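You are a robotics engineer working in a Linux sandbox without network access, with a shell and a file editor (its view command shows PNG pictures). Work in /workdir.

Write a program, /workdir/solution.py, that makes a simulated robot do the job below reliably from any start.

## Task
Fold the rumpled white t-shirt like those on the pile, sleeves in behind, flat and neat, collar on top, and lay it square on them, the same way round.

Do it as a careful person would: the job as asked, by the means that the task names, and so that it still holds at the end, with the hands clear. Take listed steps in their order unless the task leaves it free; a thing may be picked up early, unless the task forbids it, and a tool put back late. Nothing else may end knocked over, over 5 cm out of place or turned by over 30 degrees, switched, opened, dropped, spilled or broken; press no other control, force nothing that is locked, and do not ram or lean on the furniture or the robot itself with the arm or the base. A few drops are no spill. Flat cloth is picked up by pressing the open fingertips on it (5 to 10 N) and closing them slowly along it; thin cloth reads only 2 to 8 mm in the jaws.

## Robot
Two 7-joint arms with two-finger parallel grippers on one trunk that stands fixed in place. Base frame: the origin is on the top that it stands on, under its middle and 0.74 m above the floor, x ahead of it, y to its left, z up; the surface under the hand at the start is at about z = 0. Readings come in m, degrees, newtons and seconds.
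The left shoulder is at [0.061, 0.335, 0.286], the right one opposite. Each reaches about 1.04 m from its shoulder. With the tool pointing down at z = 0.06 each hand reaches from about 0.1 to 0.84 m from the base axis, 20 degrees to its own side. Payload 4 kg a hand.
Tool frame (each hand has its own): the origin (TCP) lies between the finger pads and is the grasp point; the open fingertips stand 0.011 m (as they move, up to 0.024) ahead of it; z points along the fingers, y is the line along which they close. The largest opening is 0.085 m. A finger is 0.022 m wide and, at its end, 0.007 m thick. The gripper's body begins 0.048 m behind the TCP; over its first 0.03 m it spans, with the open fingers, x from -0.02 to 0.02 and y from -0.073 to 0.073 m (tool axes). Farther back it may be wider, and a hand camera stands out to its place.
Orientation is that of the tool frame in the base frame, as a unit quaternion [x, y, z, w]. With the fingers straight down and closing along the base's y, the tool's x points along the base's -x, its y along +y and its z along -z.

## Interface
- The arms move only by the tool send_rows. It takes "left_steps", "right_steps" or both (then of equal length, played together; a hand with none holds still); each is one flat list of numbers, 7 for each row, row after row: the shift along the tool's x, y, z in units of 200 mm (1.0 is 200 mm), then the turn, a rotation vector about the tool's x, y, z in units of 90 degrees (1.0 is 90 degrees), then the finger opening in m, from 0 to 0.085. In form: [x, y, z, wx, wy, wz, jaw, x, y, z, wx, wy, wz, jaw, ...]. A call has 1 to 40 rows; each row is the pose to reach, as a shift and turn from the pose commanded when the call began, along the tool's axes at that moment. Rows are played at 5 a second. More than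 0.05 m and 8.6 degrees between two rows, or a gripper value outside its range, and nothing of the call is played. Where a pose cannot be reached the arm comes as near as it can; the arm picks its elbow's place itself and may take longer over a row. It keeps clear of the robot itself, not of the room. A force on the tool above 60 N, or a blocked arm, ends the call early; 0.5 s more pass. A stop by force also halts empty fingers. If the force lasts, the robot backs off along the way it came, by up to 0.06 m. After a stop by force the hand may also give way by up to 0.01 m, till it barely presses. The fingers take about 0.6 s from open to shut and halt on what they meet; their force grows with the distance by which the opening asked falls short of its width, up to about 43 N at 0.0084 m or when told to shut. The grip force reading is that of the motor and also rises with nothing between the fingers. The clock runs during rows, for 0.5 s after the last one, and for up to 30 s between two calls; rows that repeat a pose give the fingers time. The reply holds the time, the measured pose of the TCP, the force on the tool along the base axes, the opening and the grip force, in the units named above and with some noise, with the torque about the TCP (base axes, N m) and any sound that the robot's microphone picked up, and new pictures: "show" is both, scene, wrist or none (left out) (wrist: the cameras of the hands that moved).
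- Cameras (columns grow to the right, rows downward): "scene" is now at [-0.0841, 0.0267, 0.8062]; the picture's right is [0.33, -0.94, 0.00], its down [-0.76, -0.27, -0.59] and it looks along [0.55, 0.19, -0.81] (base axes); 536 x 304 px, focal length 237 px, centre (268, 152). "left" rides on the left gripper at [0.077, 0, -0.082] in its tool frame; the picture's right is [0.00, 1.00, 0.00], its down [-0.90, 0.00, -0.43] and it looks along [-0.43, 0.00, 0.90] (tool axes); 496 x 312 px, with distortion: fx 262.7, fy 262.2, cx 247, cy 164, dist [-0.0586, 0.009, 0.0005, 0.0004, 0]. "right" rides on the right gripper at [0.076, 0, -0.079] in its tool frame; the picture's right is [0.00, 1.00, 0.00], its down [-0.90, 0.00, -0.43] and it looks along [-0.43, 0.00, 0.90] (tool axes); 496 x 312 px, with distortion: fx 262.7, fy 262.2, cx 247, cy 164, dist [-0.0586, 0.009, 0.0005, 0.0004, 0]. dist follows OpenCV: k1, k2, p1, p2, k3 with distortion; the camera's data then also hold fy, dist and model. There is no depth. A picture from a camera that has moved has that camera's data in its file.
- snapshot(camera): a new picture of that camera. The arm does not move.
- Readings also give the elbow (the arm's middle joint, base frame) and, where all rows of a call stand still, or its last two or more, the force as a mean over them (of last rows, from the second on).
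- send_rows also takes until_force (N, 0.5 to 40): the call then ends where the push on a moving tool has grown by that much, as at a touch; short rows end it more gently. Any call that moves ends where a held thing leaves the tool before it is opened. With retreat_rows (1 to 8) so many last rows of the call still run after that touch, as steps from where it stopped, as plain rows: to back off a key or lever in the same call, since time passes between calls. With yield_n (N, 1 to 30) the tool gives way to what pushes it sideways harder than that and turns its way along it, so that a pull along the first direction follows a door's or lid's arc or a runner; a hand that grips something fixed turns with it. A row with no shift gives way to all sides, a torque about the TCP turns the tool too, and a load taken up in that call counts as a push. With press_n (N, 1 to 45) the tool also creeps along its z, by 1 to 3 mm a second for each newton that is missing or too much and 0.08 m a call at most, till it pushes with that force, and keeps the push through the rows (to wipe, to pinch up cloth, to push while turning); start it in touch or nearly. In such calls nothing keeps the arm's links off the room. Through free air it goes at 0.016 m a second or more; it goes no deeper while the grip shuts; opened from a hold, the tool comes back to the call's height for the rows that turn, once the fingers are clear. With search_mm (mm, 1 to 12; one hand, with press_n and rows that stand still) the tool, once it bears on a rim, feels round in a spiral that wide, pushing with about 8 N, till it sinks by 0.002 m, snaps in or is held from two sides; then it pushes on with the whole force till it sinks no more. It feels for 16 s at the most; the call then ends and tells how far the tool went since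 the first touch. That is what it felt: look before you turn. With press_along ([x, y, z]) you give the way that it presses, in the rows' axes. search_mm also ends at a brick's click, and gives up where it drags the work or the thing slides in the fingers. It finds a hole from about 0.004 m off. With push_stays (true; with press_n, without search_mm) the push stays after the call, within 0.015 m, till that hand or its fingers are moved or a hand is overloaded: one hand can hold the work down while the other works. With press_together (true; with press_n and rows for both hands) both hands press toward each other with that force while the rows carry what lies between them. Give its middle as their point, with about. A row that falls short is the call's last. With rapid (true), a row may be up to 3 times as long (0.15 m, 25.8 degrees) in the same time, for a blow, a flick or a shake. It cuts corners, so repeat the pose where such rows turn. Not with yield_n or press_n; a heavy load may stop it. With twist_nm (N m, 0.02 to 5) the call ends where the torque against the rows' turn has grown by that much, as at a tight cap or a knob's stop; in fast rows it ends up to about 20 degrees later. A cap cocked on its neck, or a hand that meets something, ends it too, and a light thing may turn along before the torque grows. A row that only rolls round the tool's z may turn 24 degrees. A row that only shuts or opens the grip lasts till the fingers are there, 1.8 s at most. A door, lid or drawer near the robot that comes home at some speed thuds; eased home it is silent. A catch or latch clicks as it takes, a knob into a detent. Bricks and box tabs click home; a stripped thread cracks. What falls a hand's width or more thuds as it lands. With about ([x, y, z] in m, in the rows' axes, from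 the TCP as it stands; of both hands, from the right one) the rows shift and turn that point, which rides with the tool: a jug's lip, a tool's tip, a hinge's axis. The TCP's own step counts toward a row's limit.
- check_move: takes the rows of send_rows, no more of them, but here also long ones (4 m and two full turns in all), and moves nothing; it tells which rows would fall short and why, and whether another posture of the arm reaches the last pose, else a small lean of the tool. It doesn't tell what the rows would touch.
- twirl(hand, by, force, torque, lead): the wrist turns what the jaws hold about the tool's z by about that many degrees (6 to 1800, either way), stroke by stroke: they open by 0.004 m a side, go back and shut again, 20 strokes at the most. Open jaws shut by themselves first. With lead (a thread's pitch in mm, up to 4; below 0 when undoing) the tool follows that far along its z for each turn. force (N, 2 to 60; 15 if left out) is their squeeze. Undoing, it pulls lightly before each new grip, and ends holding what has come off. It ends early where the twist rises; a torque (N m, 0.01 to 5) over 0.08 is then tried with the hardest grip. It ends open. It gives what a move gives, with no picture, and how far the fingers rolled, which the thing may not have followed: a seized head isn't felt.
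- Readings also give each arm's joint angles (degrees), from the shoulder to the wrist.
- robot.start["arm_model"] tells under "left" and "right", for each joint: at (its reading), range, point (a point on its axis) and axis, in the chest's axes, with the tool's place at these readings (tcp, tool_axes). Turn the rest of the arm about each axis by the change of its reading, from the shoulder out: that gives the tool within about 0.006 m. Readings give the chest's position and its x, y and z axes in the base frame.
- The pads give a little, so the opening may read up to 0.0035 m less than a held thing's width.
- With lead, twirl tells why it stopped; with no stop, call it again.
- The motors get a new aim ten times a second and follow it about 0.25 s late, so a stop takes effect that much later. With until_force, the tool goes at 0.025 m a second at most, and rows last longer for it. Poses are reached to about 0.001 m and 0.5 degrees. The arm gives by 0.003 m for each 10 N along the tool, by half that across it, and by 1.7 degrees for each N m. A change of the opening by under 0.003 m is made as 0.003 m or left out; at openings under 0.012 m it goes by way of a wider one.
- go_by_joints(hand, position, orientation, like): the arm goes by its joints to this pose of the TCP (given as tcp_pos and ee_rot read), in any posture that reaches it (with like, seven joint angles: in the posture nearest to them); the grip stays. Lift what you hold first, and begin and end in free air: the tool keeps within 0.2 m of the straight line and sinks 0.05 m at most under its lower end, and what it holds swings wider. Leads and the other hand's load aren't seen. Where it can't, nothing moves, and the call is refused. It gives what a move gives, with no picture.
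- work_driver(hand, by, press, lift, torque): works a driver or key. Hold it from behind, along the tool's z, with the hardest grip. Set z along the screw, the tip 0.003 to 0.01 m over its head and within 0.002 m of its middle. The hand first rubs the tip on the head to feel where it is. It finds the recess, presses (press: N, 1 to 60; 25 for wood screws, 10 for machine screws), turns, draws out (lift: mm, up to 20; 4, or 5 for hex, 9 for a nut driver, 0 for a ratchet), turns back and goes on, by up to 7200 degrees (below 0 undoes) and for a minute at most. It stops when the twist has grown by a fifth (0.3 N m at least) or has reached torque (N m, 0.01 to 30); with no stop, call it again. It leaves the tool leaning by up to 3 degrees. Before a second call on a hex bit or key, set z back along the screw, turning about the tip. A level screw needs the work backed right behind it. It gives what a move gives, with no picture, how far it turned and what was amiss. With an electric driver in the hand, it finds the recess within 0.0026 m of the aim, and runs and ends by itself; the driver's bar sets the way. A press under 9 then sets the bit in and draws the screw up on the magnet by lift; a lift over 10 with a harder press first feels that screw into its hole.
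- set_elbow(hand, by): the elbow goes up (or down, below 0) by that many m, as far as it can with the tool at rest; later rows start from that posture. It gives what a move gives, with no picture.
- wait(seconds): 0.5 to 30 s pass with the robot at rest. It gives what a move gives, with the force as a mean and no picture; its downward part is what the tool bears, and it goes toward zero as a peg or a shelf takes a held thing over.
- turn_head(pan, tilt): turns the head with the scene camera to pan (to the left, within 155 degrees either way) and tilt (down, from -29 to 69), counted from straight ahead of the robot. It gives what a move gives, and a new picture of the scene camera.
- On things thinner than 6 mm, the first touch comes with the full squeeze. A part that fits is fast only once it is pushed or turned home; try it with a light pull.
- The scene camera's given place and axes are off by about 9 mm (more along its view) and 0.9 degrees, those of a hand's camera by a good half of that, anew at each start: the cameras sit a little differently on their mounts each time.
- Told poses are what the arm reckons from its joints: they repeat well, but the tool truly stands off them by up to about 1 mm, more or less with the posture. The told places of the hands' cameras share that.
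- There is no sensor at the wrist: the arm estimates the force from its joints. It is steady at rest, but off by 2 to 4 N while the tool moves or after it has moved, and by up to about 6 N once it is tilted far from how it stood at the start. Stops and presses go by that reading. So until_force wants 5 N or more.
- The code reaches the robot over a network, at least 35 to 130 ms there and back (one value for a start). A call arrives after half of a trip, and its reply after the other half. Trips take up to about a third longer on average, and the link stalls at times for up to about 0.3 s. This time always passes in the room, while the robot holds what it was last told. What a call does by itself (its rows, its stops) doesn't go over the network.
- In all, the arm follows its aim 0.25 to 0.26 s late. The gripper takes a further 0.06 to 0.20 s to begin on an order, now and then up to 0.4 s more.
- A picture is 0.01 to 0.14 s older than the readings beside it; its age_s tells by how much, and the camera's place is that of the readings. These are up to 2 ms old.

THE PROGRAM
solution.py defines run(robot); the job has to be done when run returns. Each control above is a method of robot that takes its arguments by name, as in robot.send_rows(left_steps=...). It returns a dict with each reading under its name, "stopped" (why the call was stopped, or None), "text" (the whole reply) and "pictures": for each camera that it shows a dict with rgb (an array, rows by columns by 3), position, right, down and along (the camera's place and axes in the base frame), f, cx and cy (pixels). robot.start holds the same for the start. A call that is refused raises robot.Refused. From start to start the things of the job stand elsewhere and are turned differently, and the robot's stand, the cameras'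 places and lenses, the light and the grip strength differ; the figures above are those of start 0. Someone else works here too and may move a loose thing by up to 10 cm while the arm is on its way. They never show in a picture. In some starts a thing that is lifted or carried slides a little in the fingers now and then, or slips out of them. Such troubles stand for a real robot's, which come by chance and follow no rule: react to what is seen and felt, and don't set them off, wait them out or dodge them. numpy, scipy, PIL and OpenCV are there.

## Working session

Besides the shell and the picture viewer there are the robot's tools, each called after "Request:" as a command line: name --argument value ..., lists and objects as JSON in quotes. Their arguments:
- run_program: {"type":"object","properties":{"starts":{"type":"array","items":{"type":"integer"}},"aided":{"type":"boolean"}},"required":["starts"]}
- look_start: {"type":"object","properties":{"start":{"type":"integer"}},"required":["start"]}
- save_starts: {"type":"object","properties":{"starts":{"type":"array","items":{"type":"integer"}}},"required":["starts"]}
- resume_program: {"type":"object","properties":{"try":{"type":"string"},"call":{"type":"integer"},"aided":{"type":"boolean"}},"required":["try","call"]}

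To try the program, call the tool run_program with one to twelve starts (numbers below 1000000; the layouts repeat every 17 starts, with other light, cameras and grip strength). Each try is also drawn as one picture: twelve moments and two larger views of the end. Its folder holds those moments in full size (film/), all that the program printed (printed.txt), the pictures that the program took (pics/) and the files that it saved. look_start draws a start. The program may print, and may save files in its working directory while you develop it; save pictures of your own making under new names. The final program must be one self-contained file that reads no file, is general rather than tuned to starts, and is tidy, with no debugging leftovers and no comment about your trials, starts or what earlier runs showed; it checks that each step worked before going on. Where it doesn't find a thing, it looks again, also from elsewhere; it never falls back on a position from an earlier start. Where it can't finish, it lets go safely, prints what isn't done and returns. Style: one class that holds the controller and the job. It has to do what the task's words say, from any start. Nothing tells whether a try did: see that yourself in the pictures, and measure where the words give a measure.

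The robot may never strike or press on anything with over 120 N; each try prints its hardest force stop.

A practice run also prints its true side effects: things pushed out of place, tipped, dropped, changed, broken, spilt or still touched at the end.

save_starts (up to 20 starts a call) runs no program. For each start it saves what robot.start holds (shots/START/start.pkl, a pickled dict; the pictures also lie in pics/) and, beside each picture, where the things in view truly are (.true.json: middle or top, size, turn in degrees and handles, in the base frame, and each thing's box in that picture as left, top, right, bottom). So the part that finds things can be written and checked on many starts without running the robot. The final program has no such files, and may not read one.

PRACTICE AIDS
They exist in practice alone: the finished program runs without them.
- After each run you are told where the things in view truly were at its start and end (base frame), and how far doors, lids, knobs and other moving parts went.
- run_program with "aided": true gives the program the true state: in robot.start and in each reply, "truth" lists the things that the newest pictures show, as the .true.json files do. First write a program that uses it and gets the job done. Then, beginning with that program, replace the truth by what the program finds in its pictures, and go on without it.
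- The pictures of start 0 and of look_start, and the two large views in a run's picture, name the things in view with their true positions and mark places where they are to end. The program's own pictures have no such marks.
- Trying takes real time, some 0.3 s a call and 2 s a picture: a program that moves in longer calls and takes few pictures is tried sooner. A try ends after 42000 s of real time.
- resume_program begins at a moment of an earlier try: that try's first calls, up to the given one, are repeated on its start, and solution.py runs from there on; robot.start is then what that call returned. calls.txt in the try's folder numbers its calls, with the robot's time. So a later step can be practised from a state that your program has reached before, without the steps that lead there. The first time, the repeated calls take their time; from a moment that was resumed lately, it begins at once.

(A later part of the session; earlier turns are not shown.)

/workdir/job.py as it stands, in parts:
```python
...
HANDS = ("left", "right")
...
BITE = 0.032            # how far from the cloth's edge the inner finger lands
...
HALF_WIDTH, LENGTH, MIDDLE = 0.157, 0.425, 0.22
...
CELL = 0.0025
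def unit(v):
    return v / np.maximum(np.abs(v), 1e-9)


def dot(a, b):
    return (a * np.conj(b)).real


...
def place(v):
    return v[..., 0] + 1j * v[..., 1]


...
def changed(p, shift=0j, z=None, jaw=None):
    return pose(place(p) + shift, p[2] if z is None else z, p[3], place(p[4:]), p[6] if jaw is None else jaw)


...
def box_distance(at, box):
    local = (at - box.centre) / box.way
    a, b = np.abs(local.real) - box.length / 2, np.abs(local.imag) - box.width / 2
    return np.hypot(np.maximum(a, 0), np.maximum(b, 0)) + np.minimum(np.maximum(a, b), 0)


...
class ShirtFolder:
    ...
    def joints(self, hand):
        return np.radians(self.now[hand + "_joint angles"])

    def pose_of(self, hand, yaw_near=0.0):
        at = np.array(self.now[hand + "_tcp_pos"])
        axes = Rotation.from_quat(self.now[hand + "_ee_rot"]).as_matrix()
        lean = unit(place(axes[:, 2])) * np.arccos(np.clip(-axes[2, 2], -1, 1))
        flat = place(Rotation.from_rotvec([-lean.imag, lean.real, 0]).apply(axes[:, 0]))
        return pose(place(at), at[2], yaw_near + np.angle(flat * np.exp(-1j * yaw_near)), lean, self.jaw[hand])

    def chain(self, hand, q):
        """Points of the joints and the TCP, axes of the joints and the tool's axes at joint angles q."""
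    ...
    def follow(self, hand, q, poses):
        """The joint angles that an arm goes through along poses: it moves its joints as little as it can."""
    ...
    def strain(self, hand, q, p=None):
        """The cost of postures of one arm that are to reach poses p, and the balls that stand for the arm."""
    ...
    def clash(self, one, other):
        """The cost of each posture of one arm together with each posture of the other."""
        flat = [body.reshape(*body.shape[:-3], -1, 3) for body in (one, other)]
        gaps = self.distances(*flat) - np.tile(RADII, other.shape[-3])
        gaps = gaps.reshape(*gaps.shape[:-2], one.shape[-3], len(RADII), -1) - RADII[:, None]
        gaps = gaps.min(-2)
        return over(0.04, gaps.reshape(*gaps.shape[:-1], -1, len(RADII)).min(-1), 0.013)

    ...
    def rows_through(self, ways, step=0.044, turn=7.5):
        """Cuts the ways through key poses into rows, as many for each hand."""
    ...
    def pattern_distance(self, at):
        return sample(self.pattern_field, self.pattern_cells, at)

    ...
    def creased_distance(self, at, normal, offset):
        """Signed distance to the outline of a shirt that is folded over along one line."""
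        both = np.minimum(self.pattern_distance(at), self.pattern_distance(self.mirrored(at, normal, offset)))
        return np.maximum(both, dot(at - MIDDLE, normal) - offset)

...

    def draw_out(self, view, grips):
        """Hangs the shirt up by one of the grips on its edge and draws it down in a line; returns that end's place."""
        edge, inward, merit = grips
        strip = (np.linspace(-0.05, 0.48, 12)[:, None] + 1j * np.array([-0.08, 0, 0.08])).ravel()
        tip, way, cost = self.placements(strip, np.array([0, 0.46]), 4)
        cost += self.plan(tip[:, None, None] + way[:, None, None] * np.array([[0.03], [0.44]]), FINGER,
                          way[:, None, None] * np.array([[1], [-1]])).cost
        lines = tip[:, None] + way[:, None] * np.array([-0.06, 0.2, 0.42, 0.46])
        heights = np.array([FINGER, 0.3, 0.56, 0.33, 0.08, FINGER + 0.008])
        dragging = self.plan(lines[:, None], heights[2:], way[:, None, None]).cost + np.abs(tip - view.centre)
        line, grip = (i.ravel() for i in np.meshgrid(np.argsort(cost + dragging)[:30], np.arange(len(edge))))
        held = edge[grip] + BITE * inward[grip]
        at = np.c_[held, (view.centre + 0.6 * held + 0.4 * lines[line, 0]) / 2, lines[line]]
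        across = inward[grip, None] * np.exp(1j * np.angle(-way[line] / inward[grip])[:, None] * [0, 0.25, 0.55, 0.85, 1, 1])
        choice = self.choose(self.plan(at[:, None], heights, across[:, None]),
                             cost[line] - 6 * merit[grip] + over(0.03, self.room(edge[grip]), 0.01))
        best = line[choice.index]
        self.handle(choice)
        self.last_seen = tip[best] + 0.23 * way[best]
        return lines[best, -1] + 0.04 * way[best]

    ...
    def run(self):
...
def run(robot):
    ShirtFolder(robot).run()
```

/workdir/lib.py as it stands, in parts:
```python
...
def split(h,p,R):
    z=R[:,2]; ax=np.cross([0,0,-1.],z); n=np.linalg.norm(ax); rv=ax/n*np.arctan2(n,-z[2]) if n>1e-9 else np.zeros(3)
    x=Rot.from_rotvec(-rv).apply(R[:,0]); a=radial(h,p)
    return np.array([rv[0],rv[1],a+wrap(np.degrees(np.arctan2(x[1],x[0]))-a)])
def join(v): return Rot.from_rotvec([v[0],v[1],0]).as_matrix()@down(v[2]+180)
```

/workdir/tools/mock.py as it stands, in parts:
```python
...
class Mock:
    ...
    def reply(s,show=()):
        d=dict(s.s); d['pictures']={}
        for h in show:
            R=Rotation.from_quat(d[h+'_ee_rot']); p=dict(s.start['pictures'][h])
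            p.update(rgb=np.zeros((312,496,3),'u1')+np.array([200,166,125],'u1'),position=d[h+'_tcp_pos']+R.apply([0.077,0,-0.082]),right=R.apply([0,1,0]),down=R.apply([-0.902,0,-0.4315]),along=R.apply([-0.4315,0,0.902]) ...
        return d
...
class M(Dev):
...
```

```bash
cd /workdir && cat dev.py && cat tools/mock.py && cat tools/mklay.py && cat tools/sheet.py && cat tools/ld.py && ls runs | head -200 | tr '\n' ' '
```

```text
import sys,os,time,pickle,inspect,traceback
from job import *
import job
def draw(j,view,fit=None,dist=None,pts=(),half=0.33,txt='',centre=None):
    im=(view.rgb*(0.35+0.65*view.seen[...,None])).astype('u1')
    if fit is not None:
        loc=(view.cells-fit.origin)/fit.way
        d=dist(loc,*fit.rest); im[np.abs(d)<0.0013]=(255,0,0)
    for h in pts: im[np.abs(view.cells-h)<0.005]=(0,0,255)
    c=((view.centre if centre is None else centre)-view.cells[0,0])/CELL; n=int(half/CELL)
    im=cv2.getRectSubPix(im,(2*n,2*n),(float(round(c.imag)),float(round(c.real))))[::-1,::-1].copy()
    cv2.putText(im,txt,(2,12),0,0.4,(255,255,0),1); return im
def c2(z): return f'({z.real:.3f},{z.imag:.3f})'
def deg(w): return int(round(np.degrees(np.angle(w))))
class Logged:
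    def __init__(s,r,dev): s.r,s.dev,s.start,s.Refused,s.n=r,dev,r.start,r.Refused,0
    def __getattr__(s,name):
        def f(**k):
            t=time.time(); s.n+=1
            try: n=getattr(s.r,name)(**k)
            except s.Refused as e: print('  REFUSED',name,e); raise
            if name=='check_move': return n
            who=[x.function for x in inspect.stack()[1:8] if x.filename.endswith('job.py')][:4]
            rows=max([len(v)//7 for a,v in k.items() if a.endswith('_steps')]+[0])
            l=f"[{s.n}] t={n['time_s']:.1f} real={time.time()-t:.0f} {name if name!='send_rows' else rows} {'<'.join(who)}"+(f" STOP={n['stopped']}" if n['stopped'] else '')
            for h in HANDS:
                if h+'_steps' in k or k.get('hand')==h:
                    l+=f"\n     {h[0]} {np.round(n[h+'_tcp_pos'],3).tolist()} F{n[h+'_contact_force']} w{n[h+'_grip_width']} g{n[h+'_grip_force']} q{np.round(n[h+'_joint angles']).astype(int).tolist()}"
                    e=np.array(n[h+'_elbow']); m=s.dev.strain(h,ShirtFolder.pose_of(SimpleNamespace(now=n,jaw=s.dev.jaw),h))[1][2]
                    l+=f" de{np.linalg.norm(e-m):.2f} wall{min([d-dot(place(e),nn) for nn,d,w in s.dev.edges if w]+[9]):.2f}"
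            for x in n['text'].split('\n'):
                if 'reach' in x or 'sound' in x.lower() or 'left the' in x: l+='\n   !! '+x
            print(l); s.last=n
            if s.dev.budget and n['time_s']>s.dev.budget or time.time()-s.dev.t0>s.dev.real_budget: raise TimeoutError
            return n
        return f
class Dev(ShirtFolder):
    dry=False; mock=False; fake=None; budget=None; real_budget=1e9; shape='D'; face=1; pic=0; save=True
    def __init__(s,robot):
        s.t0=time.time(); super().__init__(Logged(robot,s)); s.costs=[]
    def keep(s,tag,im):
        s.pic+=1
        if s.save: cv2.imwrite(f'v{s.pic:02d}_{tag}.png',im[...,::-1])
    def truth(s):
        for t in s.now.get('truth') or []:
            if 'white' in t['name']: print('   TRUE',{k:v for k,v in t.items() if k not in('name','box')})
    def find_table(s):
        super().find_table(); print('edges',[(deg(n),round(float(d),3),bool(w)) for n,d,w in s.edges])
    def measure_pile(s,c,known):
        b=super().measure_pile(c,known)
        print('pile',b and f'{c2(b.centre)} {deg(b.way)} {b.length:.3f}x{b.width:.3f} top {b.top:.3f} fill {b.fill:.2f}',[(t['centre'],t['yaw']) for t in s.now.get('truth') or [] if 'yaw' in t])
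        print('edges',[(deg(n),round(float(d),3),bool(w)) for n,d,w in s.edges])
        return b
    def look(s,*a):
        v=super().look(*a); print('LOOK',c2(v.centre),f'area {v.mask.sum()*CELL**2:.3f} cut {len(v.cut)}'); s.truth(); s.view=v
        if s.save and not s.dry: pickle.dump((v.cells[0,0],v.rgb.astype('u1'),np.packbits(v.mask),np.packbits(v.seen),np.packbits(v.ink),np.packbits(v.free)),open(f'look{s.robot.n:03d}.pkl','wb'))
        return v
    def faults_of_flat(s,v,sh):
        r=super().faults_of_flat(v,sh); t=f'flat m{sh.match:.2f} e{sh.miss*1e3:.1f} grave {r[0]} slight {r[1]}'; print(t,c2(sh.origin),deg(sh.way))
        if not r[0]: s.keep('flat',draw(s,v,sh,s.pattern_distance,txt=t))
        return r
    def recognise(s,v):
        s.fit=f=super().recognise(v); print(f'crease m{f.match:.2f} e{f.miss*1e3:.1f}',np.round(f.rest,2)); return f
    def lay_face_down(s,v,pairs):
        f=s.fit; t=' '.join(p.name+('-up' if dot(p.front,p.inward)>0 else '-down') for p in pairs); print('pairs',t)
        s.keep('pair',draw(s,v,f,lambda at,a,d:s.creased_distance(at,np.exp(1j*a),d),[h for p in pairs for h in p.held],txt=f'm{f.match:.2f} '+t))
        s.pairs=pairs; super().lay_face_down(v,pairs); print('   best folding place cost',s.folding_places[2].min().round(2))
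    def take_up(s,v,drags):
        print('drags',{h:(round(d.cost,1),c2(d.tip),deg(d.path[2])) for h,d in drags.items()})
        try: return super().take_up(v,drags)
        finally: s.keep('heap',draw(s,v,pts=[place(s.pose_of(h)) for h in HANDS],txt=f'm{s.fit.match:.2f}'))
    def far_end(s,picker,drag):
        if s.dry:
            g=place(drag.poses[-1]); w=drag.path[2]; s.fake=lambda at:((lambda l:(l.real>0)&(l.real<0.45)&(np.abs(l.imag)<np.minimum(l.real*0.9+0.01,0.07)))((at-(g-0.45*w))/w),at.real>9)
        tip,i=super().far_end(picker,drag); print('tip',c2(tip),deg(i),'span',round(abs(tip-place(drag.poses[-1])),3)); s.truth()
        s.keep('tip',draw(s,s.top_view(picker,grid(drag.tip,0.35)),pts=[tip,tip+BITE*i],centre=drag.tip)); return tip,i
    def refit(s,v,sh,sides,line):
        f=super().refit(v,sh,sides,line); t=f'sides {sides} aim {line:.3f} got {f.rest[0]:.3f} m{f.match:.2f} moved {abs(f.origin-sh.origin):.3f} {deg(f.way/sh.way)}'; print(t)
        s.keep('side',draw(s,v,f,lambda at,h:np.max([s.pattern_distance(at)]+[x*at.imag-h for x in sides],axis=0),txt=t)); return f
    def box_round(s,v,m):
        b=super().box_round(v,m)
        if inspect.stack()[1].function in('packet','measure_pile'):
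            t=f'{b.length:.3f}x{b.width:.3f} fill {b.fill:.2f}'; print('box',t,c2(b.centre),deg(b.way))
            s.keep(inspect.stack()[1].function,draw(s,v,SimpleNamespace(origin=0,way=1,rest=[]),lambda at:box_distance(at,b),txt=t,centre=b.centre))
        return b
    def inspect(s):
        r=super().inspect(); print('INSPECT',np.round(r,3).tolist(),s.pile.length/2,s.pile.width/2); s.truth(); return r
    def top_view(s,cam,cells,*a,**k):
        v=super().top_view(cam,cells,*a,**k)
        if s.dry and s.fake and cam!='scene' and inspect.stack()[1].function not in('find_pile','measure_pile','inspect'):
            v.cloth,v.ink=s.fake(cells); v.rgb[v.cloth]=220
        return v
    def holds(s,h):
        return (s.jaw[h]==0) if s.dry else super().holds(h)
    def still_there(s,*a):
        r=super().still_there(*a)
        if not r: print('   not there!')
        return r or s.dry
    def audit(s,ways):
        rows=s.rows_through(ways); out=[]
        full={h:rows[h] if h in rows else np.tile(s.pose_of(h),(len(next(iter(rows.values()))),1)) for h in HANDS}
        (a,A),(b,B)=(s.strain(h,full[h]) for h in HANDS); c=s.clash(A[:,None],B[:,None])[:,0,0]
        if max(a.max(),b.max(),c.max())>1.5:
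            who=[x.function for x in inspect.stack()[2:8] if x.filename.endswith('job.py')][:3]
            print(f'   audit {who}: left {a.max():.1f}@{a.argmax()} right {b.max():.1f}@{b.argmax()} clash {c.max():.1f}@{c.argmax()} of {len(a)}')
        s.costs.append(max(a.max(),b.max(),c.max()))
    def move(s,ways,show=None):
        s.audit(ways)
        if s.dry and not s.mock:
            if min(p[2] for w in ways.values() for p in w)<0.09:
                rows=s.rows_through(ways); n=len(next(iter(rows.values()))); idx=np.unique(np.linspace(0,n-1,min(n,20)).round().astype(int))
                try:
                    t=s.robot.check_move(**s.steps_for({h:r[idx] for h,r in rows.items()}))['text']
                    if 'every row' not in t: print('   CHECK',[x.function for x in inspect.stack()[1:4]],t[:400].replace('\n',' | '))
                except s.robot.Refused: pass
            ways={h:[changed(p,z=max(p[2],0.105)) for p in w] for h,w in ways.items()}
        super().move(ways,show)
    def carry(s,ways,sweep=None):
        who=inspect.stack()[1].function
        print('CARRY',who,{h:[c2(place(w[-1])),deg(np.exp(1j*w[-1][3])),int(np.degrees(abs(place(w[-1][4:]))))] for h,w in ways.items()})
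        first={h:place(s.pose_of(h)) for h in ways}
        super().carry(ways,sweep)
        if not s.dry: return
        ends=np.array([place(w[-1]) for w in ways.values()]); go=unit(np.mean([place(w[-1])-place(w[-2]) for w in ways.values()]))
        ink=lambda l:(np.abs(l-0.27)<0.05)
        if who=='open_up':
            A,B=(0.29+0.22j,0.02-0.135j) if s.shape=='D' else (0.30+0.21j,0.30-0.21j)
            n=1j*unit(A-B); n=n if (n.real<0)==(s.shape=='D') else -n; off=dot(A-MIDDLE,n)+0.01
            w=go/n; o=ends.mean()-w*(A+B)/2
            s.fake=lambda at:(s.creased_distance((at-o)/w,n,off)<0,ink((at-o)/w-(0.03 if s.shape=='D' else -0.04))&(s.face>0))
        elif who=='lay_face_down':
            w=go if any(p.name=='shoulders' for p in s.pairs) else -go; o=s.last_seen-MIDDLE*w; s.lim={1:1,-1:1}; s.span=[-1,1]; s.o,s.w=o,w
            s.fake=lambda at:((lambda l:(s.pattern_distance(l)<0)&(l.imag<s.lim[1])&(-l.imag<s.lim[-1])&(l.real>s.span[0])&(l.real<s.span[1]))((at-o)/w),at.real>9)
        elif who=='fold':
            d=go/s.w
            if abs(d.imag)>0.7: s.lim[-int(np.sign(d.imag))]=0.095
            else: s.span=[0.205,1] if d.real>0 else [-1,0.215]
def main(robot,**kw):
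    sys.stdout=open('log.txt','w',buffering=1); print(kw)
    d=Dev(robot); d.__dict__.update(kw)
    try: d.run(); print('END')
    except TimeoutError: print('BUDGET')
    except Exception: print(traceback.format_exc())
    return d
import sys,pickle,time,json,io,contextlib; sys.path[:0]=['/workdir','/workdir/tools']
from dev import *
class Refused(Exception): pass
class Mock:
    Refused=Refused
    def __init__(s,k):
        s.start=pickle.load(open(f'shots/{k}/start.pkl','rb')); s.s=dict(s.start); s.active=0
    def reply(s,show=()):
        d=dict(s.s); d['pictures']={}
        for h in show:
            R=Rotation.from_quat(d[h+'_ee_rot']); p=dict(s.start['pictures'][h])
            p.update(rgb=np.zeros((312,496,3),'u1')+np.array([200,166,125],'u1'),position=d[h+'_tcp_pos']+R.apply([0.077,0,-0.082]),right=R.apply([0,1,0]),down=R.apply([-0.902,0,-0.4315]),along=R.apply([-0.4315,0,0.902])); d['pictures'][h]=p
        return d
    def send_rows(s,show=None,**k):
        hs=[]
        for h in HANDS:
            if h+'_steps' not in k: continue
            r=np.array(k[h+'_steps']).reshape(-1,7); hs.append(h); assert 1<=len(r)<=40
            R=Rotation.from_quat(s.s[h+'_ee_rot']); P=np.vstack([np.zeros(3),r[:,:3]*0.2]); Q=Rotation.from_rotvec(np.vstack([np.zeros(3),r[:,3:6]*np.pi/2]))
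            assert np.linalg.norm(np.diff(P,axis=0),axis=1).max()<0.05 and np.degrees((Q[:-1].inv()*Q[1:]).magnitude()).max()<8.6,'row too long'
            assert r[:,6].min()>=0 and r[:,6].max()<=0.085
            rel=SENSE[h]*np.radians(s.s[h+'_joint angles'][6]); p0=np.array(s.s[h+'_tcp_pos'])
            for a,q in zip(P[1:],Q[1:]):
                p=p0+R.apply(a); x=(R*q).apply([1,0,0]); rel+=np.angle(place(x)/(place(p)-BASE[h])/np.exp(1j*rel))
            s.s[h+'_tcp_pos']=p; s.s[h+'_ee_rot']=(R*q).as_quat(); s.s[h+'_grip_width']=r[-1,6]; s.s[h+'_grip_force']=30; s.s[h+'_joint angles']=[0]*6+[SENSE[h]*np.degrees(rel)]
            s.s[h+'_elbow']=s.dev.strain(h,s.dev.pose_of.__func__(SimpleNamespace(now=s.s,jaw=s.dev.jaw),h))[1][2]
        s.s['time_s']+=len(r)*0.2+0.6
        if min(s.s[h+'_grip_width'] for h in HANDS)==0 or any(np.array(v)[6::7].min()==0 for v in k.values()): s.active+=len(r)*0.2+0.6
        return s.reply(hs if show else ())
class M(Dev):
    dry=mock=True; save=False
    def find_table(s): pass
    def find_pile(s): pass
    def inspect(s): pass
def setup(k,**kw):
    r=Mock(k); d=M(r); r.dev=d; d.__dict__.update(kw); L=pickle.load(open('tools/layouts.pkl','rb'))[k]
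    d.edges=list(L['edges']); d.pile=SimpleNamespace(**L['pile']); c=L['heap']; d.last_seen=c
    d.fake=lambda at:((np.abs((at-c).real)<0.09)&(np.abs((at-c).imag)<0.1),at.real>9); return r,d
def plot(d,k,shapes):
    cells=grid(0.35,0.75,0.005); im=np.zeros(cells.shape+(3,),'u1')+60; im[d.room(cells)>0]=(200,166,125)
    for f,col in shapes:
        m=f(cells)[0]; im[m&~grown(m,-1)]=col
    im=im[::-1,::-1].copy(); cv2.putText(im,k,(2,12),0,0.45,(255,255,0),1); return im
if __name__=='__main__':
    T=[]; ks=[int(x) for x in sys.argv[1].split(',')]
    for k in ks:
        for shape,face in eval(sys.argv[2]):
            r,d=setup(k,shape=shape,face=face); shapes=[]; orig=d.look
            def look(*a):
                f=d.fake; m=f(grid(0.35,0.75,0.005)); shapes.append((lambda c,m=m:m,[(0,0,0),(0,0,255),(255,0,0),(0,120,0),(0,120,0),(0,120,0)][min(len(shapes),5)])); return orig(*a)
            d.look=look; t=time.time(); b=io.StringIO()
            with contextlib.redirect_stdout(b):
                try: d.run()
                except Exception: print('TRACE',traceback.format_exc())
            open(f'view/mock{k}{shape}{face}.txt','w').write(b.getvalue())
            print(f'== {k} {shape} {face} cpu {time.time()-t:.0f} sim {r.s["time_s"]:.0f} active {r.active:.0f} carries {b.getvalue().count("CARRY")} max {max(d.costs):.1f}')
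            for l in b.getvalue().split('\n'):
                if any(x in l for x in ('again','over:','not done','best fold')) or ('audit' in l and max(float(x.split('@')[0].split()[-1]) for x in __import__('re').findall(r' [\d.]+@',l))>4): print('  ',l)
            if 'TRACE' in b.getvalue(): print('\n'.join(b.getvalue().split('TRACE')[1].split('\n')[-9:])); sys.exit()
            T.append(plot(d,f'{k} {shape} {face}',shapes[:3]+shapes[-1:]))
    while len(T)%6: T.append(T[0]*0)
    cv2.imwrite('view/s.png',np.vstack([np.hstack(T[i:i+6]) for i in range(0,len(T),6)])[...,::-1])
import pickle,json,numpy as np,glob
E=pickle.load(open('tools/edges.pkl','rb')); L={}
for k in E:
    th=sum([json.load(open(f))['things'] for f in glob.glob(f'shots/{k}/pics/000_*.true.json')],[])
    ps=[t for t in th if 'yaw' in t]
    if not ps: print(k,'no pile'); ps=[dict(centre=[0.52,0.76,0.03],yaw=-135)]
    p=max(ps,key=lambda t:t['centre'][2]); h=[t for t in th if 'white' in t['name']][0]
    e=list(E[k])
    if k in(4,5,8,10,12,16): e[0]=(e[0][0],0.355,False)
    L[k]=dict(edges=e,pile=dict(centre=complex(*p['centre'][:2]),way=np.exp(1j*np.radians(p['yaw']+90)),length=0.232,width=0.194,top=0.042),heap=complex(*h['centre'][:2]))
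pickle.dump(L,open('tools/layouts.pkl','wb'))
import sys,glob,cv2,numpy as np,os
# sheet.py out scale cols files...
out,sc,cols=sys.argv[1],float(sys.argv[2]),int(sys.argv[3]); T=[]
for f in sys.argv[4:]:
    im=cv2.imread(f)
    if im is None: continue
    im=cv2.resize(im,None,fx=sc,fy=sc,interpolation=cv2.INTER_AREA if sc<1 else cv2.INTER_CUBIC)
    cv2.putText(im,f.replace('runs/','').replace('pics/','').replace('start','').replace('.png',''),(3,12),0,0.42,(0,0,255),1); T.append(im)
H=max(t.shape[0] for t in T); W=max(t.shape[1] for t in T)
T=[cv2.copyMakeBorder(t,0,H-t.shape[0],0,W-t.shape[1],0) for t in T]
while len(T)%cols: T.append(T[0]*0)
cv2.imwrite(out,np.vstack([np.hstack(T[i:i+cols]) for i in range(0,len(T),cols)]))
import json,cv2,numpy as np,glob
def load(f):
    d=json.load(open(f[:-4]+'.json')); d={k:(np.array(v) if isinstance(v,list) else v) for k,v in d.items()}
    d['rgb']=cv2.imread(f)[...,::-1].copy(); return d
002_start1 003_start3 004_start0 004_start1 004_start10 004_start12 004_start16 004_start2 004_start3 004_start4 004_start5 004_start7 004_start8 004_start9 005_start3 006_start3 007_start105 007_start122 007_start139 007_start156 007_start173 007_start190 007_start20 007_start3 007_start37 007_start54 007_start71 007_start88 008_start3 009_start37 010_start0 010_start1 010_start10 010_start12 010_start16 010_start2 010_start3 010_start4 010_start5 010_start7 010_start8 010_start9 011_start17 011_start20 011_start21 011_start23 011_start24 011_start25 011_start27 011_start28 011_start30 011_start31 011_start32 011_start33 012_start0 012_start11 012_start12 012_start3 012_start8 012_start9 013_start0 013_start1 013_start10 013_start12 013_start14 013_start16 013_start3 013_start4 013_start5 013_start6 013_start7 013_start8 
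```

```bash
cd /workdir && cat > dev.py <<'EOF'
import sys,os,time,pickle,inspect,traceback
from job import *
import job
def draw(j,view,fit=None,dist=None,pts=(),half=0.33,txt='',centre=None):
    im=(view.rgb*(0.35+0.65*view.seen[...,None])).astype('u1')
    if fit is not None:
        loc=(view.cells-fit.origin)/fit.way
        d=dist(loc,*fit.rest); im[np.abs(d)<0.0013]=(255,0,0)
    for h in pts: im[np.abs(view.cells-h)<0.005]=(0,0,255)
    c=((view.centre if centre is None else centre)-view.cells[0,0])/CELL; n=int(half/CELL)
    im=cv2.getRectSubPix(im,(2*n,2*n),(float(round(c.imag)),float(round(c.real))))[::-1,::-1].copy()
    cv2.putText(im,txt,(2,12),0,0.4,(255,255,0),1); return im
def c2(z): return f'({z.real:.3f},{z.imag:.3f})'
def deg(w): return int(round(np.degrees(np.angle(w))))
def callers(n=4):
    f=sys._getframe(1); out=[]
    while f and len(out)<n:
        if f.f_code.co_filename.endswith('job.py') and not f.f_code.co_name.startswith('<'): out.append(f.f_code.co_name)
        f=f.f_back
    return out
class Logged:
    def __init__(s,r,dev): s.r,s.dev,s.start,s.Refused,s.n=r,dev,r.start,r.Refused,0
    def __getattr__(s,name):
        def f(**k):
            t=time.time(); s.n+=1
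            try: n=getattr(s.r,name)(**k)
            except s.Refused as e: print('  REFUSED',name,e); raise
            if name=='check_move': return n
            rows=max([len(v)//7 for a,v in k.items() if a.endswith('_steps')]+[0])
            l=f"[{s.n}] t={n['time_s']:.1f} real={time.time()-t:.0f} {name if name!='send_rows' else rows} {'<'.join(callers())}"+(f" STOP={n['stopped']}" if n['stopped'] else '')
            for h in HANDS:
                if h+'_steps' in k or k.get('hand')==h:
                    l+=f"\n     {h[0]} {np.round(n[h+'_tcp_pos'],3).tolist()} F{n[h+'_contact_force']} w{n[h+'_grip_width']} g{n[h+'_grip_force']} q{np.round(n[h+'_joint angles']).astype(int).tolist()}"
                    if 'like' in k and np.abs(np.array(k['like'])-n[h+'_joint angles']).max()>5: l+=f" UNLIKE {np.round(k['like']).astype(int).tolist()}"
            for x in n['text'].split('\n'):
                if 'reach' in x or 'sound' in x.lower() or 'left the' in x: l+='\n   !! '+x
            print(l); s.last=n
            if s.dev.budget and n['time_s']>s.dev.budget or time.time()-s.dev.t0>s.dev.real_budget: raise TimeoutError
            return n
        return f
class Dev(ShirtFolder):
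    dry=False; mock=False; fake=None; budget=None; real_budget=1e9; shape='D'; face=1; pic=0; save=True
    def __init__(s,robot):
        s.t0=time.time(); super().__init__(Logged(robot,s)); s.costs=[]
    def keep(s,tag,im):
        s.pic+=1
        if s.save: cv2.imwrite(f'v{s.pic:02d}_{tag}.png',im[...,::-1])
    def truth(s):
        for t in s.now.get('truth') or []:
            if 'white' in t['name']: print('   TRUE',{k:v for k,v in t.items() if k not in('name','box')})
    def find_table(s):
        super().find_table(); print('edges',[(deg(n),round(float(d),3),bool(w)) for n,d,w in s.edges])
    def measure_pile(s,c,known):
        b=super().measure_pile(c,known)
        print('pile',b and f'{c2(b.centre)} {deg(b.way)} {b.length:.3f}x{b.width:.3f} top {b.top:.3f} fill {b.fill:.2f}',[(t['centre'],t['yaw']) for t in s.now.get('truth') or [] if 'yaw' in t])
        print('edges',[(deg(n),round(float(d),3),bool(w)) for n,d,w in s.edges])
        return b
    def look(s,*a):
        v=super().look(*a); print('LOOK',c2(v.centre),f'area {v.mask.sum()*CELL**2:.3f} cut {len(v.cut)}'); s.truth(); s.view=v
        if s.save and not s.dry: pickle.dump((v.cells[0,0],v.rgb.astype('u1'),np.packbits(v.mask),np.packbits(v.seen),np.packbits(v.ink),np.packbits(v.free)),open(f'look{s.robot.n:03d}.pkl','wb'))
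        return v
    def faults_of_flat(s,v,sh):
        r=super().faults_of_flat(v,sh); t=f'flat m{sh.match:.2f} e{sh.miss*1e3:.1f} grave {r[0]} slight {r[1]}'; print(t,c2(sh.origin),deg(sh.way))
        if not r[0]: s.keep('flat',draw(s,v,sh,s.pattern_distance,txt=t))
        return r
    def recognise(s,v):
        s.fit=f=super().recognise(v); print(f'crease m{f.match:.2f} e{f.miss*1e3:.1f}',np.round(f.rest,2)); return f
    def lay_face_down(s,v,pairs):
        f=s.fit; t=' '.join(p.name+('-up' if dot(p.front,p.inward)>0 else '-down') for p in pairs); print('pairs',t)
        s.keep('pair',draw(s,v,f,lambda at,a,d:s.creased_distance(at,np.exp(1j*a),d),[h for p in pairs for h in p.held],txt=f'm{f.match:.2f} '+t))
        s.pairs=pairs; super().lay_face_down(v,pairs); print('   best folding place cost',s.folding_places[2].min().round(2))
    def refit(s,v,sh,sides,line):
        f=super().refit(v,sh,sides,line); t=f'sides {sides} aim {line:.3f} got {f.rest[0]:.3f} m{f.match:.2f} moved {abs(f.origin-sh.origin):.3f} {deg(f.way/sh.way)}'; print(t)
        s.keep('side',draw(s,v,f,lambda at,h:np.max([s.pattern_distance(at)]+[x*at.imag-h for x in sides],axis=0),txt=t)); return f
    def box_round(s,v,m):
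        b=super().box_round(v,m); who=callers(1)[0]
        if who in('packet','measure_pile'):
            t=f'{b.length:.3f}x{b.width:.3f} fill {b.fill:.2f}'; print('box',t,c2(b.centre),deg(b.way))
            s.keep(who,draw(s,v,SimpleNamespace(origin=0,way=1,rest=[]),lambda at:box_distance(at,b),txt=t,centre=b.centre))
        return b
    def inspect(s):
        r=super().inspect(); print('INSPECT',np.round(r,3).tolist(),s.pile.length/2,s.pile.width/2); s.truth(); return r
    def top_view(s,cam,cells,*a,**k):
        v=super().top_view(cam,cells,*a,**k)
        if s.dry and s.fake and cam!='scene' and not {'find_pile','measure_pile','inspect'}&set(callers()):
            v.cloth,v.ink=s.fake(cells); v.rgb[v.cloth]=220
        return v
    def holds(s,h):
        return (s.jaw[h]==0) if s.dry else super().holds(h)
    def still_there(s,*a):
        r=super().still_there(*a)
        if not r: print('   not there!')
        return r or s.dry
    def audit(s,Q):
        n=max(len(q) for q in Q.values()); Q={h:Q[h] if h in Q else np.tile(s.joints(h),(n,1)) for h in HANDS}
        (a,A),(b,B)=(s.strain(h,Q[h]) for h in HANDS); c=s.clash(A[:,None],B[:,None])[:,0,0]
        if max(a.max(),b.max(),c.max())>1.5:
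            print(f'   audit {callers(3)}: left {a.max():.1f}@{a.argmax()} right {b.max():.1f}@{b.argmax()} clash {c.max():.1f}@{c.argmax()} of {len(a)}')
        s.costs.append(max(a.max(),b.max(),c.max()))
    def route(s,goals):
        moves=super().route(goals); keep=s.now; s.now=dict(keep)
        for h,q in moves:
            s.audit({h:np.linspace(s.joints(h),q,25)}); s.now[h+'_joint angles']=np.degrees(q)
        s.now=keep; return moves
    def move(s,ways,show=None):
        rows=s.rows_through(ways); s.audit({h:s.follow(h,s.joints(h),r) for h,r in rows.items()})
        if s.dry and not s.mock:
            ways={h:[changed(p,z=max(p[2],0.1)) for p in w] for h,w in ways.items()}
        super().move(ways,show)
    def handle(s,ch,*a,**k):
        who=callers(1)[0]; s.chosen=ch
        print('HANDLE',who,f'cost {ch.cost:.1f} total {ch.total:.1f}',{str(h):[c2(place(w[0])),int(np.degrees(abs(place(w[0][4:])))),c2(place(w[-1])),int(np.degrees(w[-1][3]-w[0][3])),int(np.degrees(abs(place(w[-1][4:]))))] for h,w in zip(ch.hands,ch.poses)})
        if who in('draw_out','open_up'): s.keep(who,draw(s,s.view,pts=place(ch.poses[:,0]),txt=f'{who} c{ch.cost:.1f}'))
        super().handle(ch,*a,**k); s.faked=(who,ch)
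        if not s.dry: return
        ends=place(ch.poses[:,-1]); go=unit(np.mean(ends-place(ch.poses[:,-2])))
        ink=lambda l:(np.abs(l-0.27)<0.05)
        if who=='draw_out':
            g=ends[0]+0.03*go; s.fake=lambda at:((lambda l:(l.real>0)&(l.real<0.48)&(np.abs(l.imag)<np.minimum(np.minimum(l.real,0.48-l.real)*0.9+0.015,0.07)))((at-(g-0.48*go))/go),at.real>9)
        elif who=='open_up':
            A,B=(0.29+0.22j,0.02-0.135j) if s.shape=='D' else (0.30+0.21j,0.30-0.21j)
            n=1j*unit(A-B); n=n if (n.real<0)==(s.shape=='D') else -n; off=dot(A-MIDDLE,n)+0.01
            w=go/n; o=ends.mean()-w*(A+B)/2
            s.fake=lambda at:(s.creased_distance((at-o)/w,n,off)<0,ink((at-o)/w-(0.03 if s.shape=='D' else -0.04))&(s.face>0))
        elif who=='lay_face_down':
            sh=any(p.name=='shoulders' and abs(p.held.mean()-place(ch.poses[:,0]).mean())<0.01 for p in s.pairs)
            w=go if sh else -go; o=ends.mean()-w*(0.389-BITE if sh else BITE); s.lim={1:1,-1:1}; s.span=[-1,1]; s.o,s.w=o,w
            s.fake=lambda at:((lambda l:(s.pattern_distance(l)<0)&(l.imag<s.lim[1])&(-l.imag<s.lim[-1])&(l.real>s.span[0])&(l.real<s.span[1]))((at-o)/w),at.real>9)
        elif who=='fold':
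            d=go/s.w
            if abs(d.imag)>0.7: s.lim[-int(np.sign(d.imag))]=0.095
            else: s.span=[0.205,1] if d.real>0 else [-1,0.215]
def main(robot,cls=Dev,**kw):
    sys.stdout=open('log.txt','w',buffering=1); print(kw)
    d=cls(robot); d.__dict__.update(kw)
    try: d.run(); print('END')
    except TimeoutError: print('BUDGET')
    except Exception: print(traceback.format_exc())
    return d
EOF
python - <<'EOF'
import re
s=open('/workdir/tools/mock.py').read()
a=s.index("    def send_rows"); b=s.index("class M(Dev)")
s=s[:a]+'''    def setq(s,h,q):
        P,_,T=s.dev.chain(h,q); s.s[h+'_joint angles']=np.degrees(q); s.s[h+'_tcp_pos']=P[7]; s.s[h+'_ee_rot']=Rotation.from_matrix(T).as_quat(); s.s[h+'_elbow']=P[3]
    def go_by_joints(s,hand,position,orientation,like):
        s.s['time_s']+=1+np.abs(np.array(like)-s.s[hand+'_joint angles']).max()/21.5; s.setq(hand,np.radians(like)); return s.reply()
    def send_rows(s,show=None,**k):
        hs=[]
        for h in HANDS:
            if h+'_steps' not in k: continue
            r=np.array(k[h+'_steps']).reshape(-1,7); hs.append(h); assert 1<=len(r)<=40
            R=Rotation.from_quat(s.s[h+'_ee_rot']); P=np.vstack([np.zeros(3),r[:,:3]*0.2]); Q=Rotation.from_rotvec(np.vstack([np.zeros(3),r[:,3:6]*np.pi/2]))
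            assert np.linalg.norm(np.diff(P,axis=0),axis=1).max()<0.05 and np.degrees((Q[:-1].inv()*Q[1:]).magnitude()).max()<8.6,'row too long'
            assert r[:,6].min()>=0 and r[:,6].max()<=0.085
            p0=np.array(s.s[h+'_tcp_pos'])
            ps=[ShirtFolder.pose_of(SimpleNamespace(now={h+'_tcp_pos':p0+R.apply(a),h+'_ee_rot':(R*q).as_quat()},jaw={h:0}),h) for a,q in zip(P[1:],Q[1:])]
            s.setq(h,s.dev.follow(h,np.radians(s.s[h+'_joint angles']),np.array(ps+ps[-1:]*2))[-1])
            s.s[h+'_grip_width']=r[-1,6]; s.s[h+'_grip_force']=30
        s.s['time_s']+=len(r)*0.2+0.6
        if any(np.array(v)[6::7].min()==0 for v in k.values()): s.active+=len(r)*0.2+0.6
        return s.reply(hs if show else ())
'''+s[b:]
s=s.replace('count("CARRY")','count("HANDLE")').replace("('again','over:','not done','best fold')","('again','over:','not done','best fold')").replace('''print(f'== {k}''','''print('costs',__import__('re').findall(r'HANDLE (\\w\\w\\w\\w)\\w* cost ([\\d.]+)',b.getvalue())); print(f'== {k}''')
open('/workdir/tools/mock.py','w').write(s)
EOF
time python tools/mock.py 0 "[('D',1)]"
```

```text
costs [('draw', '0.1'), ('open', '0.3'), ('lay_', '0.9'), ('fold', '0.0'), ('fold', '0.0'), ('fold', '1.6'), ('stac', '0.9')]
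== 0 D 1 cpu 11 sim 232 active 67 carries 7 max 2.1
      best folding place cost 0.71
real	0m11.935s
user	0m10.367s
sys	0m1.960s
```

```bash
cd /workdir && (OMP_NUM_THREADS=1 python tools/mock.py 1,2,3,7,9 "[('D',1),('Y',1),('Y',-1)]" > view/m1.txt 2>&1 &  OMP_NUM_THREADS=1 python tools/mock.py 4,8,10,12,16 "[('D',1),('Y',1),('Y',-1)]" > view/m2.txt 2>&1; wait); cat view/m1.txt view/m2.txt | cut -c1-220 | head -150
```

```text
costs [('draw', '0.1'), ('open', '0.5'), ('lay_', '3.0'), ('fold', '0.0'), ('fold', '0.5'), ('fold', '1.7'), ('stac', '0.5')]
== 1 D 1 cpu 11 sim 235 active 63 carries 7 max 4.4
      best folding place cost 2.11
      audit ['travel', 'watch', 'look']: left 0.0@0 right 0.0@0 clash 4.4@6 of 25
costs [('draw', '0.1'), ('open', '0.5'), ('lay_', '0.8'), ('fold', '0.0'), ('fold', '0.4'), ('fold', '2.2'), ('stac', '0.1')]
== 1 Y 1 cpu 14 sim 255 active 62 carries 7 max 6.1
      audit ['travel', 'watch', 'look']: left 0.0@0 right 0.0@0 clash 5.8@16 of 25
      audit ['travel', 'approach', 'handle']: left 0.0@0 right 0.0@0 clash 5.8@6 of 25
      best folding place cost 2.11
      audit ['travel', 'watch', 'look']: left 0.0@0 right 0.0@0 clash 6.1@14 of 25
costs [('draw', '0.1'), ('open', '0.5'), ('lay_', '6.5'), ('fold', '0.0'), ('fold', '0.7'), ('fold', '4.8'), ('stac', '0.2')]
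== 1 Y -1 cpu 13 sim 239 active 65 carries 7 max 6.3
      audit ['travel', 'watch', 'look']: left 0.0@0 right 0.0@0 clash 5.8@16 of 25
      audit ['go', 'pinch', 'handle']: left 6.3@5 right 0.0@0 clash 0.0@0 of 12
      audit ['handle', 'lay_face_down', 'spread_out']: left 1.2@0 right 4.9@30 clash 0.0@0 of 46
      best folding place cost 2.11
      audit ['travel', 'approach', 'handle']: left 0.0@0 right 0.0@0 clash 5.5@24 of 25
      audit ['approach', 'handle', 'fold']: left 0.0@0 right 0.0@0 clash 5.5@0 of 1
      audit ['go', 'pinch', 'handle']: left 0.0@0 right 0.0@0 clash 5.2@0 of 12
      audit ['handle', 'fold', 'fold_in_half']: left 6.2@15 right 0.4@15 clash 0.0@0 of 18
costs [('draw', '0.1'), ('open', '0.6'), ('lay_', '0.4'), ('fold', '0.2'), ('fold', '0.6'), ('fold', '0.9'), ('stac', '0.6')]
== 2 D 1 cpu 15 sim 219 active 66 carries 7 max 4.7
      best folding place cost 0.71
      audit ['travel', 'approach', 'handle']: left 0.0@0 right 4.7@24 clash 0.0@0 of 25
      audit ['travel', 'approach', 'handle']: left 0.0@0 right 4.7@0 clash 0.0@0 of 25
      audit ['approach', 'handle', 'fold']: left 0.0@0 right 4.7@0 clash 0.0@0 of 1
costs [('draw', '0.1'), ('open', '0.6'), ('lay_', '0.1'), ('fold', '0.0'), ('fold', '0.0'), ('fold', '0.9'), ('stac', '0.0')]
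== 2 Y 1 cpu 14 sim 208 active 63 carries 7 max 0.9
      best folding place cost 0.71
costs [('draw', '0.1'), ('open', '0.6'), ('lay_', '0.7'), ('fold', '0.0'), ('fold', '0.8'), ('fold', '0.6'), ('stac', '1.1')]
== 2 Y -1 cpu 15 sim 227 active 67 carries 7 max 12.0
      best folding place cost 0.71
      audit ['travel', 'approach', 'handle']: left 0.0@0 right 11.7@24 clash 0.8@16 of 25
      audit ['travel', 'approach', 'handle']: left 0.0@0 right 11.7@0 clash 0.5@24 of 25
      audit ['approach', 'handle', 'fold']: left 0.0@0 right 12.0@0 clash 0.5@0 of 1
      audit ['go', 'pinch', 'handle']: left 0.0@0 right 4.5@0 clash 0.0@0 of 12
costs [('draw', '0.1'), ('open', '0.1'), ('lay_', '1.2'), ('fold', '0.0'), ('fold', '0.0'), ('fold', '1.2'), ('stac', '0.7')]
== 3 D 1 cpu 15 sim 252 active 65 carries 7 max 3.5
      best folding place cost 1.35
costs [('draw', '0.1'), ('open', '0.1'), ('lay_', '0.4'), ('fold', '1.4'), ('fold', '0.0'), ('fold', '0.9'), ('stac', '0.3')]
== 3 Y 1 cpu 15 sim 211 active 62 carries 7 max 5.1
      best folding place cost 1.35
      audit ['travel', 'approach', 'handle']: left 5.1@24 right 0.0@0 clash 0.0@0 of 25
      audit ['travel', 'approach', 'handle']: left 5.1@0 right 0.0@0 clash 0.9@23 of 25
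      audit ['approach', 'handle', 'fold']: left 5.1@0 right 0.0@0 clash 0.9@0 of 1
costs [('draw', '0.1'), ('open', '0.1'), ('lay_', '0.4'), ('fold', '0.3'), ('fold', '0.3'), ('fold', '1.8'), ('stac', '0.3')]
== 3 Y -1 cpu 15 sim 218 active 63 carries 7 max 2.5
      best folding place cost 1.35
costs [('draw', '0.1'), ('open', '6.6'), ('lay_', '7.4'), ('fold', '0.0'), ('fold', '1.7'), ('fold', '1.0'), ('stac', '1.9')]
== 7 D 1 cpu 12 sim 238 active 68 carries 7 max 14.4
      audit ['travel', 'approach', 'handle']: left 0.0@0 right 6.5@24 clash 0.0@0 of 25
      audit ['travel', 'approach', 'handle']: left 0.0@0 right 6.5@0 clash 0.0@0 of 25
      audit ['approach', 'handle', 'draw_out']: left 0.0@0 right 6.5@0 clash 0.0@0 of 1
      audit ['go', 'pinch', 'handle']: left 0.0@0 right 6.5@0 clash 0.0@0 of 12
      audit ['handle', 'draw_out', 'spread_out']: left 0.0@13 right 6.5@0 clash 0.0@26 of 38
      audit ['travel', 'watch', 'look']: left 0.0@0 right 6.5@0 clash 0.0@0 of 25
      audit ['travel', 'watch', 'look']: left 0.0@0 right 6.5@0 clash 0.0@0 of 25
      audit ['travel', 'watch', 'look']: left 0.0@0 right 6.5@0 clash 1.9@13 of 25
      audit ['handle', 'open_up', 'spread_out']: left 0.7@33 right 7.3@3 clash 0.0@0 of 38
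      audit ['go', 'pinch', 'handle']: left 14.4@5 right 0.0@0 clash 0.0@0 of 12
      audit ['handle', 'lay_face_down', 'spread_out']: left 1.2@0 right 6.9@12 clash 3.9@23 of 44
      best folding place cost 4.26
      audit ['travel', 'approach', 'handle']: left 0.0@0 right 8.0@24 clash 0.0@0 of 25
      audit ['travel', 'approach', 'handle']: left 0.0@0 right 8.0@0 clash 0.0@0 of 25
      audit ['approach', 'handle', 'fold']: left 0.0@0 right 8.0@0 clash 0.0@0 of 1
      audit ['travel', 'approach', 'handle']: left 0.0@0 right 12.5@24 clash 0.0@0 of 25
      audit ['travel', 'approach', 'handle']: left 0.0@0 right 12.5@0 clash 0.2@21 of 25
      audit ['approach', 'handle', 'fold']: left 0.0@0 right 13.0@0 clash 0.1@0 of 1
      audit ['go', 'pinch', 'handle']: left 0.0@0 right 7.3@0 clash 0.0@0 of 12
      audit ['travel', 'approach', 'handle']: left 4.9@24 right 0.0@0 clash 0.0@0 of 25
      audit ['approach', 'handle', 'stack']: left 4.9@0 right 0.0@0 clash 0.0@0 of 1
costs [('draw', '0.1'), ('open', '6.6'), ('lay_', '6.2'), ('fold', '0.4'), ('fold', '0.4'), ('fold', '2.3'), ('stac', '0.3')]
== 7 Y 1 cpu 12 sim 232 active 64 carries 7 max 7.3
      audit ['travel', 'approach', 'handle']: left 0.0@0 right 6.5@24 clash 0.0@0 of 25
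      audit ['travel', 'approach', 'handle']: left 0.0@0 right 6.5@0 clash 0.0@0 of 25
      audit ['approach', 'handle', 'draw_out']: left 0.0@0 right 6.5@0 clash 0.0@0 of 1
      audit ['go', 'pinch', 'handle']: left 0.0@0 right 6.5@0 clash 0.0@0 of 12
      audit ['handle', 'draw_out', 'spread_out']: left 0.0@13 right 6.5@0 clash 0.0@26 of 38
      audit ['travel', 'watch', 'look']: left 0.0@0 right 6.5@0 clash 0.0@0 of 25
      audit ['travel', 'watch', 'look']: left 0.0@0 right 6.5@0 clash 0.0@0 of 25
      audit ['travel', 'watch', 'look']: left 0.0@0 right 6.5@0 clash 1.9@13 of 25
      audit ['handle', 'open_up', 'spread_out']: left 0.7@33 right 7.3@3 clash 0.0@0 of 38
      audit ['handle', 'lay_face_down', 'spread_out']: left 6.0@19 right 7.2@11 clash 0.0@0 of 41
      best folding place cost 4.26
      audit ['travel', 'approach', 'handle']: left 0.0@0 right 7.3@24 clash 0.0@0 of 25
      audit ['travel', 'approach', 'handle']: left 0.0@0 right 7.3@0 clash 0.0@0 of 25
      audit ['approach', 'handle', 'fold']: left 0.0@0 right 7.3@0 clash 0.0@0 of 1
costs [('draw', '0.1'), ('open', '6.6'), ('lay_', '7.3'), ('fold', '0.0'), ('fold', '1.7'), ('fold', '2.8'), ('stac', '4.2')]
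== 7 Y -1 cpu 13 sim 242 active 69 carries 7 max 18.2
      audit ['travel', 'approach', 'handle']: left 0.0@0 right 6.5@24 clash 0.0@0 of 25
      audit ['travel', 'approach', 'handle']: left 0.0@0 right 6.5@0 clash 0.0@0 of 25
      audit ['approach', 'handle', 'draw_out']: left 0.0@0 right 6.5@0 clash 0.0@0 of 1
      audit ['go', 'pinch', 'handle']: left 0.0@0 right 6.5@0 clash 0.0@0 of 12
      audit ['handle', 'draw_out', 'spread_out']: left 0.0@13 right 6.5@0 clash 0.0@26 of 38
      audit ['travel', 'watch', 'look']: left 0.0@0 right 6.5@0 clash 0.0@0 of 25
      audit ['travel', 'watch', 'look']: left 0.0@0 right 6.5@0 clash 0.0@0 of 25
      audit ['travel', 'watch', 'look']: left 0.0@0 right 6.5@0 clash 1.9@13 of 25
      audit ['handle', 'open_up', 'spread_out']: left 0.7@33 right 7.3@3 clash 0.0@0 of 38
      audit ['go', 'pinch', 'handle']: left 5.8@5 right 0.8@0 clash 0.0@0 of 12
      audit ['handle', 'lay_face_down', 'spread_out']: left 1.0@0 right 6.8@14 clash 0.5@6 of 43
      best folding place cost 4.26
      audit ['travel', 'approach', 'handle']: left 0.0@0 right 4.5@24 clash 0.0@0 of 25
      audit ['approach', 'handle', 'fold']: left 0.0@0 right 4.5@0 clash 0.0@0 of 1
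      audit ['travel', 'approach', 'handle']: left 0.0@0 right 18.2@24 clash 0.0@0 of 25
      audit ['travel', 'approach', 'handle']: left 0.0@0 right 18.2@0 clash 0.6@17 of 25
      audit ['travel', 'approach', 'handle']: left 0.0@0 right 18.2@0 clash 3.2@24 of 25
      audit ['approach', 'handle', 'fold']: left 0.0@0 right 10.4@0 clash 3.8@0 of 1
      audit ['go', 'pinch', 'handle']: left 0.0@0 right 5.3@0 clash 3.1@0 of 12
      audit ['travel', 'approach', 'handle']: left 9.3@24 right 0.4@0 clash 0.0@24 of 25
      audit ['approach', 'handle', 'stack']: left 9.3@0 right 0.4@0 clash 0.0@0 of 1
      audit ['go', 'pinch', 'handle']: left 7.4@0 right 0.4@0 clash 0.0@0 of 11
costs [('draw', '0.1'), ('open', '0.5'), ('lay_', '2.2'), ('fold', '0.0'), ('fold', '0.0'), ('fold', '1.6'), ('stac', '0.9')]
== 9 D 1 cpu 11 sim 237 active 67 carries 7 max 2.4
      best folding place cost 0.78
costs [('draw', '0.1'), ('open', '0.5'), ('lay_', '0.3'), ('fold', '0.0'), ('fold', '0.0'), ('fold', '0.9'), ('stac', '0.1')]
== 9 Y 1 cpu 11 sim 227 active 64 carries 7 max 6.2
      best folding place cost 0.78
      audit ['travel', 'watch', 'look']: left 0.0@0 right 0.0@0 clash 6.2@14 of 25
costs [('draw', '0.1'), ('open', '0.5'), ('lay_', '2.5'), ('fold', '0.0'), ('fold', '0.4'), ('fold', '1.9'), ('stac', '0.6')]
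== 9 Y -1 cpu 13 sim 212 active 68 carries 7 max 5.1
      best folding place cost 0.78
      audit ['travel', 'approach', 'handle']: left 0.0@0 right 5.1@24 clash 1.3@16 of 25
      audit ['travel', 'approach', 'handle']: left 0.0@0 right 5.1@0 clash 0.2@24 of 25
      audit ['approach', 'handle', 'fold']: left 0.0@0 right 5.1@0 clash 0.2@0 of 1
costs [('draw', '1.0'), ('open', '4.1'), ('lay_', '5.4'), ('fold', '2.8'), ('fold', '2.5'), ('fold', '5.6'), ('stac', '0.1')]
== 4 D 1 cpu 9 sim 203 active 64 carries 7 max 6.7
      audit ['travel', 'approach', 'handle']: left 0.0@0 right 6.6@23 clash 0.1@19 of 25
      audit ['travel', 'approach', 'handle']: left 0.0@0 right 5.4@0 clash 0.0@0 of 25
      audit ['approach', 'handle', 'open_up']: left 0.0@0 right 5.4@0 clash 0.0@0 of 1
      audit ['handle', 'lay_face_down', 'spread_out']: left 2.3@19 right 6.4@15 clash 0.0@0 of 40
      best folding place cost 13.81
      audit ['go', 'pinch', 'handle']: left 6.7@1 right 0.0@0 clash 0.0@9 of 12
      audit ['handle', 'fold', 'fold_sides']: left 1.1@0 right 0.0@0 clash 4.7@14 of 15
      audit ['travel', 'watch', 'look']: left 0.0@0 right 0.0@0 clash 5.3@0 of 25
      audit ['handle', 'fold', 'fold_in_half']: left 0.0@0 right 1.1@0 clash 5.8@5 of 21
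      audit ['travel', 'watch', 'look']: left 0.0@0 right 0.0@0 clash 5.6@0 of 25
costs [('draw', '1.0'), ('open', '4.1'), ('lay_', '11.3'), ('fold', '8.1'), ('fold', '2.4'), ('fold', '7.7'), ('stac', '0.1')]
== 4 Y 1 cpu 13 sim 236 active 67 carries 7 max 11.6
      audit ['travel', 'approach', 'handle']: left 0.0@0 right 6.6@23 clash 0.1@19 of 25
      audit ['travel', 'approach', 'handle']: left 0.0@0 right 5.4@0 clash 0.0@0 of 25
      audit ['approach', 'handle', 'open_up']: left 0.0@0 right 5.4@0 clash 0.0@0 of 1
      audit ['handle', 'lay_face_down', 'spread_out']: left 11.6@31 right 10.3@46 clash 3.1@16 of 53
      best folding place cost 13.81
      audit ['go', 'pinch', 'handle']: left 4.8@10 right 0.0@0 clash 3.5@9 of 12
      audit ['handle', 'fold', 'fold_sides']: left 2.4@14 right 0.0@0 clash 6.8@0 of 15
      audit ['go', 'pinch', 'handle']: left 0.0@5 right 9.9@4 clash 0.0@0 of 12
      audit ['handle', 'fold', 'fold_in_half']: left 1.6@12 right 5.1@0 clash 0.0@0 of 19
costs [('draw', '1.0'), ('open', '4.1'), ('lay_', '2.4'), ('fold', '7.7'), ('fold', '1.4'), ('fold', '2.6'), ('stac', '0.1')]
== 4 Y -1 cpu 12 sim 203 active 63 carries 7 max 7.1
      audit ['travel', 'approach', 'handle']: left 0.0@0 right 6.6@23 clash 0.1@19 of 25
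```

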